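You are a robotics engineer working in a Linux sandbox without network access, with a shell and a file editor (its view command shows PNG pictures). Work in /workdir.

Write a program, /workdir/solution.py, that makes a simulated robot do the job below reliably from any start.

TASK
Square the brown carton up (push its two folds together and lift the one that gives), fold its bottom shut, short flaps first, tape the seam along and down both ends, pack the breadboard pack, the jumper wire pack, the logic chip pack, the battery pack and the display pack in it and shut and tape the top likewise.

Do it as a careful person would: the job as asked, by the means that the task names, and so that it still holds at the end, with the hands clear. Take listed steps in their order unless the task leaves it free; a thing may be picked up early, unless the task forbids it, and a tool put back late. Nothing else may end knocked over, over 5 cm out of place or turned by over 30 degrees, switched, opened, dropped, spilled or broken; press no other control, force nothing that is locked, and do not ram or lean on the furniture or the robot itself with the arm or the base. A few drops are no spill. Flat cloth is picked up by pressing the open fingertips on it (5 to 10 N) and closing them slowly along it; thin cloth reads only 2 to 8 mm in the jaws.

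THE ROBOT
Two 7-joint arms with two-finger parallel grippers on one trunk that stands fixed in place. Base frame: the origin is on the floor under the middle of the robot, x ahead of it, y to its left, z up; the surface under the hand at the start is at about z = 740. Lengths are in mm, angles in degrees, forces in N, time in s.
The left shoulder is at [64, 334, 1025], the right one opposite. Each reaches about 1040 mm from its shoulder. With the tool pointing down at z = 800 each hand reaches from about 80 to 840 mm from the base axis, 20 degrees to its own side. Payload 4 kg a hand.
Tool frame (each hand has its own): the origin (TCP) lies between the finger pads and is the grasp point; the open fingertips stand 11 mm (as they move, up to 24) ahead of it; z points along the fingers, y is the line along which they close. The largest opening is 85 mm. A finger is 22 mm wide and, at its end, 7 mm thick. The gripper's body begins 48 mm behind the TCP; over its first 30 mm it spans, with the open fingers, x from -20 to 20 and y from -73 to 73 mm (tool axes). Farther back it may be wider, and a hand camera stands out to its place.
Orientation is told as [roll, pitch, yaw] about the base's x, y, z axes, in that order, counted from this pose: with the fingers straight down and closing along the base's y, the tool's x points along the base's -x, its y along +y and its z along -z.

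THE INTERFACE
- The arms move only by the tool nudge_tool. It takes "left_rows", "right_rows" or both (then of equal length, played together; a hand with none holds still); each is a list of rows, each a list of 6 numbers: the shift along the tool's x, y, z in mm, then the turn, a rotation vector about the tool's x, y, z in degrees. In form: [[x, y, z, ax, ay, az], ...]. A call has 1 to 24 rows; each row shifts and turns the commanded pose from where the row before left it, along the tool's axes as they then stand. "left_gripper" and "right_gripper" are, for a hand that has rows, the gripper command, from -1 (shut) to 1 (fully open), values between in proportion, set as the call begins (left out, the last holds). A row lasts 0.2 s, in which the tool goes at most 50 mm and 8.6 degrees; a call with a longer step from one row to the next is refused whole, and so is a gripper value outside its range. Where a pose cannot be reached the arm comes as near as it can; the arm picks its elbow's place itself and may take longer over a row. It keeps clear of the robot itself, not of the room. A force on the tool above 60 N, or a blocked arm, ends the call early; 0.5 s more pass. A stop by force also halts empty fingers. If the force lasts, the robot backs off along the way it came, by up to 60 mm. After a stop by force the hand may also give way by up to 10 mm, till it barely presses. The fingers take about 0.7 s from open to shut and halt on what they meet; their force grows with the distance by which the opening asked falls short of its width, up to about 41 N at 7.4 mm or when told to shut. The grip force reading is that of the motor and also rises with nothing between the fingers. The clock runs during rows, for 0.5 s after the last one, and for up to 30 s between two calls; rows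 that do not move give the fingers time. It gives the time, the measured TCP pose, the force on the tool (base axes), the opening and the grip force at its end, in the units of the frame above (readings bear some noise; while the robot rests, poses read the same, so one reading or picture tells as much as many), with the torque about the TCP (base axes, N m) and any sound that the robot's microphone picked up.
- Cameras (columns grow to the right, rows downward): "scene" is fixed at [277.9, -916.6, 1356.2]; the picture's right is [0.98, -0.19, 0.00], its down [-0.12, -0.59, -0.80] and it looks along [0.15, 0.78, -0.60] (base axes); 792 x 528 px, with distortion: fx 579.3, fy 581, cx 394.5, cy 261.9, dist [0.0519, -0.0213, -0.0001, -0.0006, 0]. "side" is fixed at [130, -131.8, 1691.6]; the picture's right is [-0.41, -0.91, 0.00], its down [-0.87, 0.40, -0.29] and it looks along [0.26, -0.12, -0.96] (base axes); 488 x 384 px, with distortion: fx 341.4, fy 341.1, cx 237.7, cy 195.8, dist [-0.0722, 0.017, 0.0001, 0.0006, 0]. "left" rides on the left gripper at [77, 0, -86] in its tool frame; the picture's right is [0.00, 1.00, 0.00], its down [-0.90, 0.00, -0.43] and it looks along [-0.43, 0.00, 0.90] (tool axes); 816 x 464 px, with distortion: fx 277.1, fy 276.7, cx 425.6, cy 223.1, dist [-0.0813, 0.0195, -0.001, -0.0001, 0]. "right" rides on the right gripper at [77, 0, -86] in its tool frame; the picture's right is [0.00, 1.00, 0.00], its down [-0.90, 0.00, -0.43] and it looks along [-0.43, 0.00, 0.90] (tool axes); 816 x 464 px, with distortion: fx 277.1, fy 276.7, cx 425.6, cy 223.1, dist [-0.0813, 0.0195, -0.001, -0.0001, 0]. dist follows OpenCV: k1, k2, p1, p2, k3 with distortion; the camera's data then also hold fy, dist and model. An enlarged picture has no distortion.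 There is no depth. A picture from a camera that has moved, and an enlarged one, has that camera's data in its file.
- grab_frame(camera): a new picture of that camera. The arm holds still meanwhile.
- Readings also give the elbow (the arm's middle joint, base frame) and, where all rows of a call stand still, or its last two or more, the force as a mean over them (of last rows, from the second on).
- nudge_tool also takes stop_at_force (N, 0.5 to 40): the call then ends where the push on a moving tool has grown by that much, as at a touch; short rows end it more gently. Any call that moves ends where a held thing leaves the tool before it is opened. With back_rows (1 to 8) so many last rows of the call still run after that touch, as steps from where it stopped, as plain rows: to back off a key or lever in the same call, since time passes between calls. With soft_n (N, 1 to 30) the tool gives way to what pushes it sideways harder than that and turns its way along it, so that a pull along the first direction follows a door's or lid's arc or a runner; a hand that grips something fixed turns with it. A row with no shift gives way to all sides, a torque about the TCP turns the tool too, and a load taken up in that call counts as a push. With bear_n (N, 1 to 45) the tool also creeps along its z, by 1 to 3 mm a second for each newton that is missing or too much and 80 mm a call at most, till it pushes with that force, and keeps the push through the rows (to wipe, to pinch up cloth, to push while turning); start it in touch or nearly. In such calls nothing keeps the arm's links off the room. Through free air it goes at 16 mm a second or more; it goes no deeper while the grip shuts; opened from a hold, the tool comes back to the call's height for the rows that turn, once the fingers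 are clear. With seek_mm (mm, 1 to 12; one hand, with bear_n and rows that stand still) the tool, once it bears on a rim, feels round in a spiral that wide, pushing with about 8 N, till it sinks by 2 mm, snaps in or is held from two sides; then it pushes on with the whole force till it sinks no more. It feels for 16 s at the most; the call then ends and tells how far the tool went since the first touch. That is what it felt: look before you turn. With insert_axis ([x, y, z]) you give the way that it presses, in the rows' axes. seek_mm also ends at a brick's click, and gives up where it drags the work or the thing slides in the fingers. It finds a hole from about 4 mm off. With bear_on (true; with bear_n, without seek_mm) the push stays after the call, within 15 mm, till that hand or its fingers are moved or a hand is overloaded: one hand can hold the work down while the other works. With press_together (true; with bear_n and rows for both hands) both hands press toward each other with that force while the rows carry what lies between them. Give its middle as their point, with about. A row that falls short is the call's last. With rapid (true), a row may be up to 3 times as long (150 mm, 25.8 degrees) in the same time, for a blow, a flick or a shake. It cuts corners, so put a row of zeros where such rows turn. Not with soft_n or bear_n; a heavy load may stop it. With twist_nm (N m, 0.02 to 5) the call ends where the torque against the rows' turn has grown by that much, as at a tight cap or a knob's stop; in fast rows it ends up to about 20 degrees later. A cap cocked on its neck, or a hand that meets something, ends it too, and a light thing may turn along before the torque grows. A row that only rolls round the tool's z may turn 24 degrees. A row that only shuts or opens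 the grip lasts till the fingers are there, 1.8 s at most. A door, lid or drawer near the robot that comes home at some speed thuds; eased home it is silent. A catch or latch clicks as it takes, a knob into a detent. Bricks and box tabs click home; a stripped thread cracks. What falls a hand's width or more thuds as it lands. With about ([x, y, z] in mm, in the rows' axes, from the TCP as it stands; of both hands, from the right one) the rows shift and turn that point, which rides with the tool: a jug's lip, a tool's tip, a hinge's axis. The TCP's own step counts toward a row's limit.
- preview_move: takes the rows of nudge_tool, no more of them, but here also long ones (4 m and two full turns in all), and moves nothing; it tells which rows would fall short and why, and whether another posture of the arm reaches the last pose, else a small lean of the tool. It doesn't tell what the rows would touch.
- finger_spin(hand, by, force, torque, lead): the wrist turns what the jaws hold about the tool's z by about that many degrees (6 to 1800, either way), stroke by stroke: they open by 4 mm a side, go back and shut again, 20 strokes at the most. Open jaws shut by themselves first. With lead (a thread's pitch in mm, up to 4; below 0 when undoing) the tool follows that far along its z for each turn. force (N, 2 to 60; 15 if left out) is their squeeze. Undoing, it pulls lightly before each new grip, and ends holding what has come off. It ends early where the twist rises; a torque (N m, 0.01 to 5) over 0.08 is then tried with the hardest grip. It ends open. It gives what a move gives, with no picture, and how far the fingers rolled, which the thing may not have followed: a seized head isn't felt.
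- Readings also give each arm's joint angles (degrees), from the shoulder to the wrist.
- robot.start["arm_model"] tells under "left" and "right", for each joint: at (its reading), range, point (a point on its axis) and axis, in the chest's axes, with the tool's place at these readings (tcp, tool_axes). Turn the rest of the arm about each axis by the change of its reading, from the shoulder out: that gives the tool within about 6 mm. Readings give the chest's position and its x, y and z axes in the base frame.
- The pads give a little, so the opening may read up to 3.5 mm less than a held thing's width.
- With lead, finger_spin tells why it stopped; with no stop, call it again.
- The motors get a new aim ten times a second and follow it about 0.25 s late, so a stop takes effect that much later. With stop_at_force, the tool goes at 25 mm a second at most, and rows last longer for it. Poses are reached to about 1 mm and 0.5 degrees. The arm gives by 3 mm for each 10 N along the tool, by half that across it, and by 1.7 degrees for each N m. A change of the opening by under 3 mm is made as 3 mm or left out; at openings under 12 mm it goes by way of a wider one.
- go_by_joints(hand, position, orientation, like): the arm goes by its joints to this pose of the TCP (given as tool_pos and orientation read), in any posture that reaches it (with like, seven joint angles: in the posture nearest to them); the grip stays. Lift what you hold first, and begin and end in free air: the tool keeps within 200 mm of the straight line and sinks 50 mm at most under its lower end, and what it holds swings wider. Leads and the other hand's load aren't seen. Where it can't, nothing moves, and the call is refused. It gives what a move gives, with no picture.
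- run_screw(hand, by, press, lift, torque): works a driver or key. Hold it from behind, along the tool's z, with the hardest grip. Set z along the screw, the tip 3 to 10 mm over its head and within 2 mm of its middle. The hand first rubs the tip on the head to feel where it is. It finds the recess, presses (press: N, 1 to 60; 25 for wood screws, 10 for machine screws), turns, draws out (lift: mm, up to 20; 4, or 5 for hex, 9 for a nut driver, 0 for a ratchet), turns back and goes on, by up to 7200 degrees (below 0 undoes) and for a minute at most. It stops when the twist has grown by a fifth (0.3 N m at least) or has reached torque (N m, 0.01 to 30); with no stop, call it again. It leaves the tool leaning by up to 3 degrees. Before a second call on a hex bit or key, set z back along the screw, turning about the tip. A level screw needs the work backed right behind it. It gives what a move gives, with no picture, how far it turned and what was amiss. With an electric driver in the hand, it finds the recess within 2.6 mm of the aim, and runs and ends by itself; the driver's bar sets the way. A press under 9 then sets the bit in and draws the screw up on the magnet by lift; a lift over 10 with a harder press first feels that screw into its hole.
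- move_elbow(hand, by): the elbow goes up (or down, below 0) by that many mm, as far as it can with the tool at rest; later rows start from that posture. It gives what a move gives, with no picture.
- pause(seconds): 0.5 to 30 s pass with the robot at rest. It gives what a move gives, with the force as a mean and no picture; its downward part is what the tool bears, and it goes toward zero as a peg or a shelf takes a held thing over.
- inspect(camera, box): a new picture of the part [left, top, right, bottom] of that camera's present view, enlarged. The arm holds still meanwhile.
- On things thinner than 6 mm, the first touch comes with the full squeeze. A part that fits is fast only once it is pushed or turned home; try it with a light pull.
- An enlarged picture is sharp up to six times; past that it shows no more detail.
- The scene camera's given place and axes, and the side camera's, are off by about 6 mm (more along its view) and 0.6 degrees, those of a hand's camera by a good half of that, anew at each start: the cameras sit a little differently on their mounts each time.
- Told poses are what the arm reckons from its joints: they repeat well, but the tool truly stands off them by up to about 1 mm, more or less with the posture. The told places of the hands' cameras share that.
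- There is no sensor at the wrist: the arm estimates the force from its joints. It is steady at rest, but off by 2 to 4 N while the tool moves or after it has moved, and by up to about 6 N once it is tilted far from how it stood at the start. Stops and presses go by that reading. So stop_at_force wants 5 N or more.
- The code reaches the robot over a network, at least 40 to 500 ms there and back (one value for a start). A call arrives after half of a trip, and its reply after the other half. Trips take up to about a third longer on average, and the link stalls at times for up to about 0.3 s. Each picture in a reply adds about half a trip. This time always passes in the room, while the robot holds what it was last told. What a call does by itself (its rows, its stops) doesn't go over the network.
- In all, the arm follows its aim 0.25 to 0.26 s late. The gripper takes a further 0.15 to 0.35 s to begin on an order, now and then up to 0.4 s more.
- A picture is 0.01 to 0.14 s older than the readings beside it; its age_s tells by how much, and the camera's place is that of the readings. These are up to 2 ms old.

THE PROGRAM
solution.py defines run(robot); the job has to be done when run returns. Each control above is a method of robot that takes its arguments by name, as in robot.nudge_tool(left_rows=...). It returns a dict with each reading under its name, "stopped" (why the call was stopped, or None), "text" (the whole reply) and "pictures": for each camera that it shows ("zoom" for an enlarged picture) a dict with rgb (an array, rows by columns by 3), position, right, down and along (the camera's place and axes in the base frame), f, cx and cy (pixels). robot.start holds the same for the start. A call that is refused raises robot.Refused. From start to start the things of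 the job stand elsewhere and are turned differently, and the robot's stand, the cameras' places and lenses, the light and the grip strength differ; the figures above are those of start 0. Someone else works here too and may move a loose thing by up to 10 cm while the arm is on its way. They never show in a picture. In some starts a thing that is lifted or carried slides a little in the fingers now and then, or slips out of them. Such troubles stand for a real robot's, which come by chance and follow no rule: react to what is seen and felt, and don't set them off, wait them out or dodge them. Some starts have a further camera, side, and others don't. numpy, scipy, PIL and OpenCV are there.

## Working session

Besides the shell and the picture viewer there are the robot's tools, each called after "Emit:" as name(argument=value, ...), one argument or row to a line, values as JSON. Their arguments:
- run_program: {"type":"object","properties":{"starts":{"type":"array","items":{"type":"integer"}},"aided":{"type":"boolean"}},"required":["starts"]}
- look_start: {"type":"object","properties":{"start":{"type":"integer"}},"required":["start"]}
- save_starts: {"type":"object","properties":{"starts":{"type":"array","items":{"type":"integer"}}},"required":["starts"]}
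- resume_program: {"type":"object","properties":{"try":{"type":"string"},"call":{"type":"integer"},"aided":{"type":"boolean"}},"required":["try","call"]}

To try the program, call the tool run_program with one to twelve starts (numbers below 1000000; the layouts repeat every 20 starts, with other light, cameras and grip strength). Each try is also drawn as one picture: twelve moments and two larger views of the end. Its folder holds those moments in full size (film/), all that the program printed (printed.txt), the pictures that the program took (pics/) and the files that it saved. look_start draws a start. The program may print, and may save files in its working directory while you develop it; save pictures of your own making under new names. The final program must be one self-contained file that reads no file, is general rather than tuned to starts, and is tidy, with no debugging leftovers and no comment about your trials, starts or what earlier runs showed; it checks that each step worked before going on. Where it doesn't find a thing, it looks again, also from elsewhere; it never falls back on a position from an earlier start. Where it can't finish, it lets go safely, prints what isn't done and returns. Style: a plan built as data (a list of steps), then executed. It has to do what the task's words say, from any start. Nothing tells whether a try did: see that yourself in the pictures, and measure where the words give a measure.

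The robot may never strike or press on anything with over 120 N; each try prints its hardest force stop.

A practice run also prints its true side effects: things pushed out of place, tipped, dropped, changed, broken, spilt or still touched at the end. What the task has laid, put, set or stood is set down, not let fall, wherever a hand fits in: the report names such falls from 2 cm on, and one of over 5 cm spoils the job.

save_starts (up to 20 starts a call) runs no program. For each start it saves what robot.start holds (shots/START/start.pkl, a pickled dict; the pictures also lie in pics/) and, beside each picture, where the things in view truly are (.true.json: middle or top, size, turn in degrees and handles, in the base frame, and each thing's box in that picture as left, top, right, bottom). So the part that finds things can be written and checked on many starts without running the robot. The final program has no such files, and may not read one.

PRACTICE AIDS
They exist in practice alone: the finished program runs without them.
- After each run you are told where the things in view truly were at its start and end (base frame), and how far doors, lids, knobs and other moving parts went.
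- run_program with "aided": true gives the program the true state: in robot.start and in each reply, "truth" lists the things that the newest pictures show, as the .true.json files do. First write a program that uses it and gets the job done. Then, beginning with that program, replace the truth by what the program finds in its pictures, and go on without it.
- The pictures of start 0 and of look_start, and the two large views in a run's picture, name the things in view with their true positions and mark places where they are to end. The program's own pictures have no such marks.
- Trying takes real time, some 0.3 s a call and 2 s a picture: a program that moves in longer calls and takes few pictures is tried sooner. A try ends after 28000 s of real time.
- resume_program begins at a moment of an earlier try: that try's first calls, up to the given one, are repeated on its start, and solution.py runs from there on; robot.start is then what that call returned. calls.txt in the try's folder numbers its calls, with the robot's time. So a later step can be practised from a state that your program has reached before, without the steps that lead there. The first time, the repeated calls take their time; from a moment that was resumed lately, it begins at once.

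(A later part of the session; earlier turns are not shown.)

```bash
cd /workdir && ls && wc -l src/*
```

```text
build
dev
pics
py
res
runs
shots
solution.py
src
start0
view
  308 src/a_base.py
  107 src/b_model.py
  265 src/c_eyes.py
   95 src/c_real.py
   25 src/c_truth.py
  137 src/c_view.py
  647 src/d_job.py
   26 src/e_run.py
   88 src/z_dev.py
 1698 total
```

```bash
cd /workdir && cat src/a_base.py src/b_model.py
```

```text
"""Square a flat carton, tape its bottom shut, pack five packs in it and tape its top shut.

Lengths are in mm, angles in degrees, forces in N. Poses are 4x4 matrices in the base frame.
"""
import re
from collections import namedtuple
from contextlib import suppress

import cv2
import numpy as np
from scipy.optimize import least_squares
from scipy.spatial.transform import Rotation

TABLE = 740.0
HANDS = ('left', 'right')
SIDE = {'left': 1, 'right': -1}
SHOULDER = {'left': np.array([64., 334., 1025.]), 'right': np.array([64., -334., 1025.])}
UPPER_ARM, FOREARM = 421.0, 314.5
WRIST = 310.0       # from the grasp point back to the wrist
FINGER = 11.0       # half the width of a finger
OPEN = 85.0
CAMERA_AT = np.array([77., 0., -86.])
HAND = np.array([(x, side * y, z) for x, y, z in ((105, 20, -100), (85, 50, -150), (20, 75, -65), (-20, 75, -65), (-56, 20, -100))
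                 for side in (-1, 1)])      # the outline of a hand with its camera


class Trouble(Exception):
    """A step did not go as it should."""


class OutOfReach(Trouble):
    """An arm fell short of a pose."""


class Dropped(Trouble):
    """A held thing has left the fingers."""


# ---------------------------------------------------------------- geometry

inv = np.linalg.inv
norm = np.linalg.norm
UP = np.array([0, 0, 1.])
DOWN = np.diag([-1., 1., -1.])


def cos(a):
    return np.cos(np.radians(a))


def sin(a):
    return np.sin(np.radians(a))


def wrap(a, period=360):
    return (a + period / 2) % period - period / 2


def heading(v):
    return float(np.degrees(np.arctan2(v[1], v[0])))


def Rx(a):
    return np.array([[1, 0, 0], [0, cos(a), -sin(a)], [0, sin(a), cos(a)]])


def Ry(a):
    return np.array([[cos(a), 0, sin(a)], [0, 1, 0], [-sin(a), 0, cos(a)]])


def Rz(a):
    return np.array([[cos(a), -sin(a), 0], [sin(a), cos(a), 0], [0, 0, 1]])


def T(position=(0, 0, 0), rotation=None):
    pose = np.eye(4)
    pose[:3, 3] = position
    if rotation is not None:
        pose[:3, :3] = rotation
    return pose


def at(frame, points):
    """Points given in a frame, in that frame's parent."""
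    return np.asarray(points, float) @ frame[:3, :3].T + frame[:3, 3]


def raised(pose, height):
    return T([0, 0, height]) @ pose


def step_between(a, b):
    """The shift and the turn from pose a to pose b, in a's axes."""
    d = inv(a) @ b
    return np.r_[d[:3, 3], Rotation.from_matrix(d[:3, :3]).as_rotvec(degrees=True)]


def swing(lean, toward):
    return Rz(toward) @ Ry(lean) @ Rz(-toward)


def attitude(facing, lean=0., toward=0.):
    """Tool axes with the camera on the side `facing` and the wrist leaning toward `toward`."""
    return swing(lean, toward) @ Rz(facing + 180) @ DOWN


def lean_and_facing(pose):
    """The inverse of attitude(), with the lean as a vector."""
    up = -pose[:3, 2]
    lean, toward = np.degrees(np.arccos(np.clip(up[2], -1, 1))), heading(up)
    return lean * np.array([cos(toward), sin(toward)]), heading(swing(lean, toward).T @ pose[:3, 0])


def tip_ahead(opening):
    """How far the fingertips stand ahead of the grasp point."""
    return 11 + 57.15 * (np.sqrt(1 - (opening / 114.3 - 0.087) ** 2) - 0.754)


def tips_at(point, axes, opening):
    """The pose that has the middle of the fingertips at a point."""
    return T(np.asarray(point, float) - axes[:, 2] * tip_ahead(opening), axes)


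def touching(point, normal, axes, opening):
    """The pose whose foremost fingertip edge lies at a point of a surface with this normal."""
    normal = np.asarray(normal, float)
    shift = sum(axes[:, i] * half * np.tanh(6 * axes[:, i] @ normal)
                for i, half in ((0, FINGER), (1, opening / 2 + 7)))
    return tips_at(np.asarray(point, float) + shift, axes, opening)


def plain_posture(hand, pose):
    """The joint angles that reach a pose with the elbow up and the wrist bent forward."""
    reach = at(pose, [0, 0, -WRIST]) - SHOULDER[hand]
    bend = np.degrees(np.arccos(np.clip((reach @ reach - UPPER_ARM ** 2 - FOREARM ** 2) / (2 * UPPER_ARM * FOREARM), -1, 1)))
    pitch = heading([reach[2], norm(reach[:2])]) - heading([UPPER_ARM + FOREARM * cos(bend), FOREARM * sin(bend)])
    wrist = (Rz(heading(reach)) @ Ry(pitch + bend)).T @ pose[:3, :3] @ Rz(180)
    swivel, tilt, roll = Rotation.from_matrix(wrist).as_euler('ZYZ', degrees=True)
    side = SIDE[hand]
    return np.array([-side * heading(reach), pitch, 0, bend, side * swivel, tilt, side * roll])


# ---------------------------------------------------------------- the arms

class Arms:
    """Moves the hands through lists of poses and keeps the newest readings."""

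    def __init__(self, robot):
        self.robot = robot
        self.now = robot.start
        self.aimed = {}                         # the commanded poses
        self.facing = {}                        # their facing, counted on past a full turn
        self.bearing = {}                       # poses with which a hand keeps pressing
        self.holding = {h: 0 for h in HANDS}    # the width of what a hand holds
        self.sounds = []
        for hand in HANDS:
            self.take_stock(hand)

    def call(self, name, **args):
        try:
            reply = getattr(self.robot, name)(**args)
        except self.robot.Refused as refusal:
            raise Trouble('%s was refused: %s' % (name, refusal))
        if 'left_tool_pos' in reply:
            self.now = reply
        self.sounds += re.findall(r'heard: (.*)', reply['text'])
        dev.called(self, name, reply)  #dev
        return reply

    def pose(self, hand):
        turn = Rotation.from_euler('xyz', self.now[hand + '_orientation'], degrees=True)
        return T(self.now[hand + '_tool_pos'], turn.as_matrix() @ DOWN)

    def force(self, hand):
        return np.array(self.now[hand + '_wrist_force'], float)

    def opening(self, hand):
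        return self.now[hand + '_opening']

    def give(self, hand):
        """How far the hand is pushed off its commanded place."""
        return self.pose(hand)[:3, 3] - self.aimed[hand][:3, 3]

    def is_near(self, hand, pose, shift=20, turn=5):
        step = step_between(self.aimed[hand], pose)
        return norm(step[:3]) < shift and norm(step[3:]) < turn

    def outward(self, hand, pose):
        return heading(pose[:3, 3] - SHOULDER[hand])

    def take_stock(self, hand):
        """Read the pose, and from the last joint how far the wrist is wound."""
        self.aimed[hand] = pose = self.pose(hand)
        wound = self.outward(hand, pose) - SIDE[hand] * self.now[hand + '_joint angles'][6]
        self.facing[hand] = wound + wrap(lean_and_facing(pose)[1] - wound)

    def knots(self, hand, poses):
        """Position, lean and facing of each pose, rolling the way that the wrist can."""
        knots, last = [], self.facing[hand]
        for pose in poses:
            lean, facing = lean_and_facing(pose)
            middle = last if abs(wrap(facing - last)) < 30 else self.outward(hand, pose)
            last = middle + wrap(facing - middle)
            knots.append(np.r_[pose[:3, 3], lean, last])
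        return knots

    @staticmethod
    def pose_of(knot):
        return T(knot[:3], attitude(knot[5], norm(knot[3:5]), heading(knot[3:5])))

    def divide(self, goals, step, turn):
        """Cut the hands' ways into rows of equal number."""
        count = max(len(poses) for poses in goals.values())
        knots = {h: self.knots(h, [self.aimed[h]] + p + p[-1:] * (count - len(p))) for h, p in goals.items()}
        ways = {h: k[:1] for h, k in knots.items()}
        for i in range(count):
            rows = 1
            while True:
                parts = {h: np.linspace(k[i], k[i + 1], rows + 1) for h, k in knots.items()}
                need = max(max(norm(p[1, :3] - p[0, :3]) / step, abs(p[1, 5] - p[0, 5]) / 20,
                               max(norm(step_between(self.pose_of(a), self.pose_of(b))[3:])
                                   for a, b in zip(p, p[1:])) / turn) for p in parts.values())
                if need <= 1.001:
                    break
                rows = max(rows + 1, int(rows * need))
            for hand, part in parts.items():
                ways[hand] += list(part[1:])
        return ways

    def move(self, left=None, right=None, lw=None, rw=None, step=45., turn=8., wait=0, **options):
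        """Go through poses with either hand or both; lw and rw are openings, set at the outset.

        Returns True if a touch that was asked for ended the move.
        """
        goals, openings = {}, {'left': lw, 'right': rw}
        for hand, poses in (('left', left), ('right', right)):
            if poses is not None:
                self.bearing.pop(hand, None)
                goals[hand] = list(poses) if isinstance(poses, list) else [poses]
            elif hand in self.bearing or openings[hand] is not None:
                goals[hand] = [self.bearing.get(hand, self.aimed[hand])]
        ways = {h: way + way[-1:] * wait for h, way in self.divide(goals, step, turn).items()}
        grips = {h + '_gripper': float(np.clip(w / 42.5 - 1, -1, 1)) for h, w in openings.items() if w is not None}
        done, total = 0, len(next(iter(ways.values()))) - 1
        while done < total:
            end = min(total, done + 24)
            rows = {}
            for hand, way in ways.items():
                poses = [self.pose_of(knot) for knot in way[done:end + 1]]
                rows[hand + '_rows'] = [step_between(a, b).tolist() for a, b in zip(poses, poses[1:])]
                self.aimed[hand], self.facing[hand] = poses[-1], way[end][5]
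            reply = self.call('nudge_tool', **rows, **grips, **options)
            short = 'out of reach' in reply['text']
            if reply['stopped'] or short:
                for hand in HANDS if reply['stopped'] else ways:
                    self.take_stock(hand)
            self.check_holds()
            if short:
                raise OutOfReach('a pose was out of reach')
            if reply['stopped'] and 'left the tool' in reply['text']:
                row = min(total, done + int(re.search(r'stopped in row (\d+)', reply['text']).group(1)))
                rest = {h: [self.pose_of(k) for k in way[row:]] for h, way in ways.items() if h not in self.bearing}
                return self.move(**rest, lw=lw, rw=rw, step=max(step, 20.), turn=8.3, **options)
            if reply['stopped'] and 'as was asked' in reply['text']:
                return True
            if reply['stopped']:
                raise Trouble('the arm was stopped: %s' % reply['stopped'])
            done, grips = end, {}
        return False

    def move_one(self, hand, poses=None, opening=None, **options):
        return self.move(**{hand: poses, hand[0] + 'w': opening}, **options)

    def check_holds(self):
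        for hand, width in self.holding.items():
            if width and self.opening(hand) < width / 2:
                self.holding[hand] = 0
                raise Dropped('the %s hand lost what it held' % hand)

    def keep_pressing(self, hand):
        self.bearing[hand] = self.aimed[hand]

    def fly(self, hand, pose):
        """Go to a pose by the joints, into the plain posture."""
        angles = Rotation.from_matrix(pose[:3, :3] @ DOWN).as_euler('xyz', degrees=True)
        self.call('go_by_joints', hand=hand, position=pose[:3, 3].tolist(), orientation=angles.tolist(),
                  like=plain_posture(hand, pose).tolist())
        self.take_stock(hand)

    def go(self, **goals):
        """Move through free air; an arm that has got twisted rises first and then goes by the joints."""
        for hand in HANDS:
            joints, goal = self.now[hand + '_joint angles'], goals.get(hand)
            if goal is not None and (joints[5] < 0 or abs(joints[4]) > 120 or abs(joints[2]) > 60):
                rise = goal[2, 3] - self.aimed[hand][2, 3]
                if rise > 20:
                    with suppress(OutOfReach):
                        self.move_one(hand, raised(self.aimed[hand], rise))
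                self.fly(hand, goal)
        self.move(**goals)

    def pause(self, seconds):
        self.call('pause', seconds=seconds)

    def picture(self, camera):
        return self.call('grab_frame', camera=camera)['pictures'][camera]


# ---------------------------------------------------------------- the things

LENGTH, WIDTH = 107.0, 76.5         # from the carton's middle to the middle of its end and long walls
CARD = 1.8                          # half the thickness of the card
FLAP = 75.0
FLAP_SHARES = 0.95, 0.94            # how much of its wall's width a long and a short flap have
LONG_HINGE, SHORT_HINGE = 46.0, 42.0
LID = LONG_HINGE + CARD             # from the carton's middle to the outside of its shut flaps
FLAT = -87.0                        # the skew of the flat carton
ROLLER = 12.0                       # radius of the tape gun's roller
ROLLER_AT = np.array([141.5, -51., 0.])
HANDLE_AT = np.array([-45., -19.3, 0.])
HUB, HUB_AT = 36.7, np.array([35.5, 8.7, 24.5])      # radius and middle of the red disc in the roll
GUN_SIZE = np.array([307., 125., 58.])      # as it lies on its side
GUN_LEAN = 32                       # how far back the hand leans when it takes the gun for taping
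TAB = 45.0                          # how far the tape runs down each end
TRAY = np.array([290., 180., 12.])
TRAY_FLOOR = TABLE + 4
LABEL, LABEL_AT = 24.2, 4.5         # the length of the white label on a pack, and how far it is off the middle

Pack = namedtuple('Pack', 'size hues stack')
PACKS = {'breadboard pack': Pack((86, 56, 18), (200, 236), 0),
         'jumper wire pack': Pack((76, 44, 28), (14, 34), 1),
         'logic chip pack': Pack((62, 42, 24), (95, 150), 1),
         'battery pack': Pack((66, 50, 26), (38, 64), 0),
         'display pack': Pack((52, 40, 22), (-15, 13), 0)}


def box(pose, size):
    """The corners of a box's six faces."""
    square = np.array([(-1, -1), (1, -1), (1, 1), (-1, 1)])
    faces = [np.roll(np.c_[np.full(4, side), square], axis, 1) for axis in range(3) for side in (-1, 1)]
    return at(pose, np.array(faces) * size / 2)


def distance_to(pose, size, points):
    """How far, on the table, the nearest of the points lies from a box."""
    beyond = abs(at(inv(pose), points)[..., :2]) - np.array(size[:2]) / 2
    return (norm(np.maximum(beyond, 0), axis=-1) + np.minimum(beyond.max(-1), 0)).min()


class Carton(namedtuple('Carton', 'frame skew flaps under', defaults=(0., np.zeros(4), np.zeros(4)))):
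    """The carton. Its frame has x across, y along the seam and z toward the end being worked on.

    skew: how far it is out of square; flaps: how far those of that end are folded in, the long ones
    (left, right) and then the short ones (near, far); under: those of the other end.
    """

    def top(self):
        """The frame of the upper flaps' outside, once they are shut."""
        return self.frame @ T([0, 0, LID])

    def ground(self):
        """The frame of the wall on which it lies, with y toward the left fold."""
        return T(np.r_[at(self.frame, [0, -75 * sin(self.skew), 0])[:2], TABLE], Rz(heading(self.frame[:3, 1]) - 90))

    def faces(self):
        """The corners of both faces of the four walls and the eight flaps, in the carton's frame."""
        across, along = np.array([cos(self.skew), sin(self.skew), 0]), np.array([0, 1., 0])
        middle = np.array([-WIDTH * across, WIDTH * across, -LENGTH * along, LENGTH * along])
        half = np.array([LENGTH * along] * 2 + [WIDTH * across] * 2)
        out = np.array([[-1, 0, 0], [1, 0, 0], [across[1], -across[0], 0], [-across[1], across[0], 0]])
        hinge = np.outer([LONG_HINGE] * 2 + [SHORT_HINGE] * 2, UP)
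        panels = [(middle - hinge, half, 2 * hinge, out)]
        for sign, folds in ((1, self.flaps[:, None]), (-1, self.under[:, None])):
            panels.append((middle + sign * hinge, half * np.repeat(FLAP_SHARES, 2)[:, None],
                           FLAP * (sign * UP * cos(folds) - out * sin(folds)), out * cos(folds) + sign * UP * sin(folds)))
        root, half, reach, normal = (np.concatenate(part) for part in zip(*panels))
        corners = np.stack([root - half, root + half, root + half + reach, root - half + reach], 1)
        return np.concatenate([corners + side * CARD * normal[:, None] for side in (-1, 1)])

    def corners(self):
        return at(self.frame, self.faces())

    def highest(self):
        return self.corners()[..., 2].max()

    def rest_height(self, axes):
        """The height of the middle when the carton, turned like this, touches the table."""
        return TABLE - (self.faces() @ axes[2]).min()

    def folded(self, left, right, short):
        return self._replace(flaps=np.array([left, right, short, short], float))

    def varied(self, numbers):
        """The carton shifted in x and y, turned, skewed and with its flaps folded further by these numbers."""
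        skew = self.skew + numbers[3]
        rise = WIDTH * (cos(skew) - cos(self.skew)) * abs(self.frame[2, 0])
        frame = T(self.frame[:3, 3] + [numbers[0], numbers[1], rise], Rz(numbers[2]) @ self.frame[:3, :3])
        return Carton(frame, skew, self.flaps + numbers[4:], self.under)


def lying_carton(ground, skew):
    """The carton as it lies on a long wall, with its bottom toward the robot."""
    return Carton(ground @ T([0, 75 * sin(skew), CARD + WIDTH * cos(skew)], Ry(-90)), skew)


def gun_grip(lean):
    """The tool's pose in the gun's frame (x to the nose, z up as it lies) when it takes the handle."""
    return T(HANDLE_AT, attitude(0, lean, 180))


def gun_upright(u, z, lean):
    """The gun's pose in the frame of the carton's top, with its roller at (0, u, z)."""
    return T([0, u, z], Rx(-lean) @ Ry(90)) @ T(-ROLLER_AT)
```

```bash
cd /workdir && sed -n 1,330p src/d_job.py
```

```text
# ---------------------------------------------------------------- the job

ACROSS = -12.0          # the carton's yaw with a short flap by each hand
WATCH = -70.0           # the way that the left camera faces while it looks at the carton
ELSEWHERE = np.array([(0, 0), (-60, 60), (50, -50)])     # shifts of a camera that has not found a thing
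FREE = TABLE + 260      # above this the hands are clear of everything
TRIES = 4               # for each step
SQUARING = np.array([   # the walls' angle, the push, the hands' leans, the right tips' depth and their press
    (2, 18, 0, 0, 6, 0), (4, 20, 0, 0, 6, 0), (7, 16, 0, 0, 6, 0), (12, 10, 0, 0, 6, 0), (20, 5, 0, 0, 6, 0),
    (30, 3, 0, 0, 6, 0), (45, 2, 8, 5, 9, 0), (60, 2, 15, 18, 12, 0), (75, 1, 22, 33, 15, 0), (90, 1, 28, 45, 17, 6),
    (105, 1, 28, 45, 19, 7), (120, 1, 28, 45, 20, 8)], float)


def taping_yaw(place):
    """The carton's yaw at which the right arm reaches its far end and the gun's handle passes the shoulder."""
    return -56 - 0.15 * (place[0] - 420) + 0.12 * (place[1] + 240)


def camera_over(place, height, facing=0., lean=15.):
    """The pose that has a hand's camera this high over a place of the table; at a lean of 25 it looks straight down."""
    axes = attitude(facing, lean, facing + 180)
    return T(np.r_[place[:2], TABLE + height] - axes @ CAMERA_AT, axes)


def stretch(hand, pose):
    """How far the wrist is from the shoulder."""
    return norm(at(pose, [0, 0, -WRIST]) - SHOULDER[hand])


def within_reach(hand, pose):
    """The pose, drawn level toward the shoulder if the arm would be stretched."""
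    way = at(pose, [0, 0, -WRIST]) - SHOULDER[hand]
    return T(-way * [1, 1, 0] * max(1 - np.sqrt(700 ** 2 - way[2] ** 2) / norm(way[:2]), 0)) @ pose


def handle_lean(gun):
    """The lean with which the right hand can take a gun that lies like this, without the elbow folding up."""
    return next((lean for lean in range(GUN_LEAN, 0, -4) if stretch('right', gun @ gun_grip(lean + 5)) > 258), 0)


def over_gun(gun):
    return raised(gun @ gun_grip(15), 170)


def between(a, b, share):
    """A pose on the way from a to b, which differ by a shift and a turn about the upright."""
    turn = heading((b[:3, :3] @ a[:3, :3].T)[:, 0])
    return T(a[:3, 3] + share * (b[:3, 3] - a[:3, 3]), Rz(share * turn) @ a[:3, :3])


class Job:
    def __init__(self, robot):
        self.arms = Arms(robot)
        self.eyes = Eyes(self.arms)
        self.front = self.side = None       # the table's front and right edges
        self.place = None                   # where the carton is worked on
        self.carton = self.tray = self.gun = None
        self.gun_home = self.gun_rest = None    # where the gun belongs, and where it lies between uses
        self.grip = None                    # the right hand's pose in the frame of the gun that it holds
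        self.packs = {}                     # where each was last seen
        self.taken_from = None              # the left hand's pose when it took the pack that it holds
        self.packed = []

    # ------------------------------------------------------------ looking

    def survey(self):
        """Find the table's edges, the tray, the flat carton and the gun, and choose the work place."""
        arms, eyes = self.arms, self.eyes
        for shift in ELSEWHERE:
            arms.fly('right', camera_over(shift + [520, -560], 420))
            arms.fly('left', camera_over(shift + [480, -130], 420))
            self.front, self.side, self.tray, self.carton, self.gun = found = eyes.survey()
            if all(thing is not None for thing in found):
                break
        else:
            raise Trouble('the table, the tray, the carton and the gun were not all found')
        self.place = np.array([np.clip(self.front + 140, 385, 480), min(-235, box(self.tray, TRAY)[..., 1].min() - 135)])

    def look_at_carton(self, *others):
        """Measure the carton, by its model or by one of the others if that fits better, and return its top."""
        arms, eyes = self.arms, self.eyes
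        if eyes.just_looked():
            return self.carton.top()
        for shift in np.r_[ELSEWHERE[:1], ELSEWHERE]:
            carton = self.carton
            middle, height = carton.frame[:2, 3] + shift, carton.highest() - TABLE + 250
            if carton.skew < -80:
                hand = 'right'
                arms.go(left=camera_over(middle + [0, 300], 300), lw=OPEN)
                arms.go(right=camera_over(middle, 280), rw=OPEN)
            else:
                hand, ahead, lying = 'left', Rz(WATCH)[:2, 0], carton.frame[2, 0] > 0.9
                if not arms.holding['right']:
                    arms.go(right=camera_over(middle + 300 * ahead, height - 20, WATCH, -10))
                arms.go(left=camera_over(middle - (160 if lying else 25) * ahead, height, WATCH, 40 if lying else 25),
                        lw=OPEN)
            found = eyes.carton(hand, [carton, *others])
            if found is not None:
                self.carton = found
                if norm(found.frame[:2, 3] - carton.frame[:2, 3]) < 45:
                    return found.top()
        raise Trouble('the carton was not found')

    def expect(self, carton, *others):
        """Measure the carton, which should have become like this model but may have stayed as it was."""
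        before, self.carton = self.carton, carton
        self.look_at_carton(before, *others)
        return self.carton

    def check_unmoved(self):
        if self.eyes.carton_has_moved(self.carton):
            raise Trouble('the carton has been moved')

    def look_at_gun(self):
        """Find the gun from where the right hand is, else from elsewhere."""
        gun = self.eyes.gun(self.gun)
        for shift in ELSEWHERE:
            if gun is None:
                self.arms.go(right=camera_over(self.gun[:2, 3] + shift, 340))
                gun = self.eyes.gun(self.gun)
        if gun is None:
            raise Trouble('the tape gun was not found')
        self.gun = gun

    def look_at_pack(self, name):
        """Find a pack from where the left hand is, else from over the tray."""
        pack = self.eyes.pack(name, self.packs[name][:3, 3], 110, self.tray) if name in self.packs else None
        for shift in ELSEWHERE:
            if pack is None:
                self.arms.go(left=camera_over(self.tray[:2, 3] + shift, 370, lean=20), lw=OPEN)
                pack = self.eyes.pack(name, self.tray[:3, 3], 280, self.tray)
        if pack is None:
            raise Trouble('the %s was not found' % name)
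        self.packs[name] = pack

    # ------------------------------------------------------------ getting clear

    def retreat(self):
        """Draw both hands back and up into free air. A held pack goes back to where it lay; the gun is kept."""
        arms = self.arms
        arms.bearing.clear()
        for hand in HANDS:
            arms.take_stock(hand)
        with suppress(Trouble):
            arms.move(**{h[0] + 'w': max(arms.opening(h) + 6, 30) for h in HANDS if not arms.holding[h]}, wait=3)
        low = [h for h in HANDS if arms.aimed[h][2, 3] < FREE]
        for rise in (False, True):
            goals = {h: raised(arms.aimed[h], FREE - arms.aimed[h][2, 3]) if rise else arms.aimed[h] @ T([0, 0, -25])
                     for h in low}
            with suppress(Trouble):
                if goals:
                    arms.move(**goals, step=25)
        with suppress(Trouble):
            if arms.holding['left']:
                self.set_pack_down(self.taken_from)

    def let_go(self):
        """Put the gun back where it belongs, and leave the hands clear."""
        with suppress(Trouble):
            self.put_gun_back()
        self.retreat()

    # ------------------------------------------------------------ squaring

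    def make_room(self):
        """Lay the gun further right if it is in the way, and slide the flat carton clear of the tray."""
        for attempt in range(4):
            self.look_at_carton()
            flat = self.carton.ground()
            yaw = heading(flat[:3, 0])
            goal = flat @ T([0, -75, 0], Rz(np.clip(yaw, -8, 22) - yaw)) @ T([0, 75, 0])
            fingers = [(v, 136, 0) for v in range(-30, 31, 10)]
            fold = [(v, 106, 0) for v in range(-120, 121, 10)]
            while min(distance_to(self.tray, TRAY, at(goal, points)) for points in (fingers, fold)) < 8:
                goal = T([0, -2, 0]) @ goal
            right_hand = at(goal, [(v, -297, 0) for v in range(-70, 71, 10)])
            if self.gun_rest is None and (distance_to(self.gun, GUN_SIZE, right_hand) < 3 or handle_lean(self.gun) < GUN_LEAN
                                          or distance_to(self.gun, GUN_SIZE, np.r_[self.place, TABLE]) < 220):
                self.move_gun(T([min(self.gun[0, 3], self.front + 200), min(self.gun[1, 3], self.side + 75), self.gun[2, 3]]))
            elif -12 < yaw < 26 and distance_to(self.tray, TRAY, at(flat, fingers)) > 3:
                return
            else:
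                self.slide_flat(flat, goal)
        raise Trouble('the flat carton did not slide clear of the tray')

    def slide_flat(self, flat, goal):
        arms = self.arms
        press = tips_at([0, -75, 4 * CARD - 5], attitude(0), OPEN)
        arms.move(right=raised(flat @ press, 35), rw=OPEN)
        self.check_unmoved()
        arms.move(right=flat @ press, step=8)
        dev.note('pressed')  #dev
        arms.move(right=[between(flat @ press, goal @ press, share) for share in (0.5, 1.05)], step=6, turn=2)
        dev.note('slid')  #dev
        arms.move(right=raised(goal @ press, 60), step=25)
        self.carton = lying_carton(goal, FLAT)

    def square_carton(self):
        """Push the folds together, lift the right one, and bend the walls well past square so that they stay."""
        arms = self.arms
        if self.carton.skew < -80:
            self.make_room()
        self.look_at_carton()
        flat, start = self.carton.ground(), max(2., 89 + self.carton.skew)
        slide = np.clip(flat[1, 3] + 260, 75, 140) if start < 30 else 0

        def shift(angle):
            return slide * (cos(min(angle, 90)) - cos(start))

        def stage(angle, push):
            numbers = [np.interp(angle, SQUARING[:, 0], column) for column in SQUARING.T[1:]]
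            return [numbers[0] if push is None else push] + numbers[1:]

        def stop(angle, push=None):
            push, lean = stage(angle, push)[:2]
            corner = [0, 106 - push + shift(angle) + 3 * sin(angle), 1.5 + 2 * FINGER * sin(lean)]
            return flat @ T(corner, Rx(-lean)) @ tips_at([0, FINGER, 0], attitude(90), 44)

        def lift(angle, push=None):
            push, _, lean, low, press = stage(angle, push)
            fold = [0, -105 + shift(angle) - (151 - press) * cos(angle) + push - 1.5 * sin(angle),
                    8 + (150 - press) * sin(angle - 2 * cos(min(angle, 90))) - 3 * sin(angle)]
            return flat @ T(fold, Rx(-lean)) @ tips_at([0, -FINGER, -low], attitude(-90), 44)

        def both(low, high, **options):
            angles = [start] + [angle for angle in SQUARING[:, 0] if max(low, start) < angle <= high]
            angles = angles[1:] if low > start else angles
            if high > start:
                arms.move(left=[stop(angle) for angle in angles], right=[lift(angle) for angle in angles], **options)

        left, right = stop(start, -7), lift(start, -8)
        arms.move(left=raised(left, 150), right=raised(right, 150), lw=44, rw=44)
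        arms.move(left=raised(left, 25), right=raised(right, 25), step=35)
        self.check_unmoved()
        if arms.move(left=left, right=right, step=6, stop_at_force=12):
            raise Trouble('the fingers did not get down beside the folds')
        dev.note('down')  #dev
        both(0, 30, step=5)
        dev.note('a30')  #dev
        both(30, 90, step=12, turn=6)
        dev.note('a90')  #dev
        arms.keep_pressing('right')
        out = arms.aimed['left'] @ T([15, 0, -15])
        arms.move(left=[out, T(flat[:3, :3] @ [0, 60, 50]) @ out, T(flat[:3, :3] @ [0, 190, 130]) @ out], step=25)
        arms.move(right=[lift(105), lift(120), lift(130)], step=8)
        arms.move(right=raised(lift(138), -14), step=4, stop_at_force=8)
        dev.note('a135')  #dev
        arms.pause(7)
        arms.move(right=[raised(lift(angle, 0), 2) for angle in (125, 115, 105, 95)]
                  + [lift(90, -15), raised(lift(90, -30), 60)], step=15)
        dev.note('released')  #dev
        flat = flat @ T([0, shift(90), 0])
        if self.expect(*(lying_carton(flat, skew) for skew in (0, -30, -60))).skew < -8:
            raise Trouble('the carton has not stayed square')

    # ------------------------------------------------------------ turning the carton

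    def tumble(self, walls, yaw, inward=0., aside=0.):
        """Clamp two opposite walls between the hands, turn the carton a quarter over and set it on the work place.

        walls: 0 for the long ones, 1 for the ends; inward: how far from the middle toward the open end
        the hands take hold; aside: how far to the right of the work place. Returns the carton's new model.
        """
        arms = self.arms
        self.look_at_carton()
        carton = self.carton
        axis = carton.frame[:3, walls] * np.sign(carton.frame[1, walls])
        start, start_yaw = carton.frame[:3, 3], heading(axis) - 90
        turned = Rz(-start_yaw) @ carton.frame[:3, :3]

        def carrier(share, clear=0.):
            axes = Rz(start_yaw + share * (yaw - start_yaw)) @ Ry(90 * share)
            place = start[:2] + share * (self.place - [0, aside] - start[:2])
            return T(np.r_[place, carton.rest_height(axes @ turned) + clear], axes)

        def clamp(hand, gap):
            out = np.array([0, SIDE[hand], 0])
            axes = Ry(-18 if hand == 'left' else -33) @ attitude(-90 * SIDE[hand], 55, 90 * SIDE[hand])
            return touching(out * ((WIDTH, LENGTH)[walls] + CARD + gap) - inward * turned[:, 2], out, axes, 40)

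        def both(stages, **options):
            arms.move(**{h: [frame @ clamp(h, gap) for frame, gap in stages] for h in HANDS}, **options)

        above = carton.highest() - start[2] + 20
        both([(carrier(0, above), 35), (carrier(0), 25)], lw=40, rw=40)
        self.check_unmoved()
        both([(carrier(0), 4), (carrier(0), -9)], step=12)
        dev.note('clamped')  #dev
        both([(carrier(0, 20), -9)], step=15)
        both([(carrier(share, 20), -9) for share in np.linspace(0, 1, 10)[1:]], step=25, turn=6)
        dev.note('turned')  #dev
        both([(carrier(1, 5), -9), (carrier(1), -9)], step=8)
        both([(carrier(1), 3), (carrier(1, 20), 22)], step=12)
        dev.note('set')  #dev
        after = carton._replace(frame=carrier(1) @ T(rotation=turned))
        both([(carrier(1, after.highest() - after.frame[2, 3] + 20), 35)])
        return after

    def check_turned(self, after):
        if self.expect(after).frame[2, :3] @ after.frame[2, :3] < 0.9:
            raise Trouble('the carton has not turned over')

    def stand_bottom_up(self):
        self.check_turned(self.tumble(1, -10))

    def stand_on_end(self):
        self.check_turned(self.tumble(0, -7))

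    def stand_on_bottom(self):
        after = self.tumble(0, -2, 18, 35)
        dev.end = 'top'  #dev
        self.check_turned(Carton(after.frame @ T(rotation=Rx(180)), -after.skew, after.under, after.flaps))

    def turn_carton(self, wanted=None):
        """Slide the carton by one long flap to the work place, and turn it to the yaw wanted, or for taping."""
        arms, wanted = self.arms, wanted or taping_yaw(self.place)
        top, goal = self.look_at_carton(), T(np.r_[self.place, self.carton.top()[2, 3]], Rz(wanted))
        for attempt in range(3):
            if self.is_placed(wanted):
                return
            carton = self.carton
            pinch = T([WIDTH - 55 * sin(carton.flaps[1]), WIDTH * sin(carton.skew), 55 - CARD], attitude(90))
            arms.move(left=T([0, 100, 0]) @ arms.aimed['left'], right=raised(top @ pinch, 70), rw=50)
            self.check_unmoved()
            if arms.move(right=top @ pinch, step=25):
                raise Trouble('the fingers did not get round the flap')
            arms.move(rw=0, wait=4)
            dev.note('pinched')  #dev
            way = [between(top, goal, share) @ raised(pinch, 2) for share in np.linspace(0, 1, 6)]
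            arms.move(right=way + [goal @ pinch], step=15, turn=5)
```

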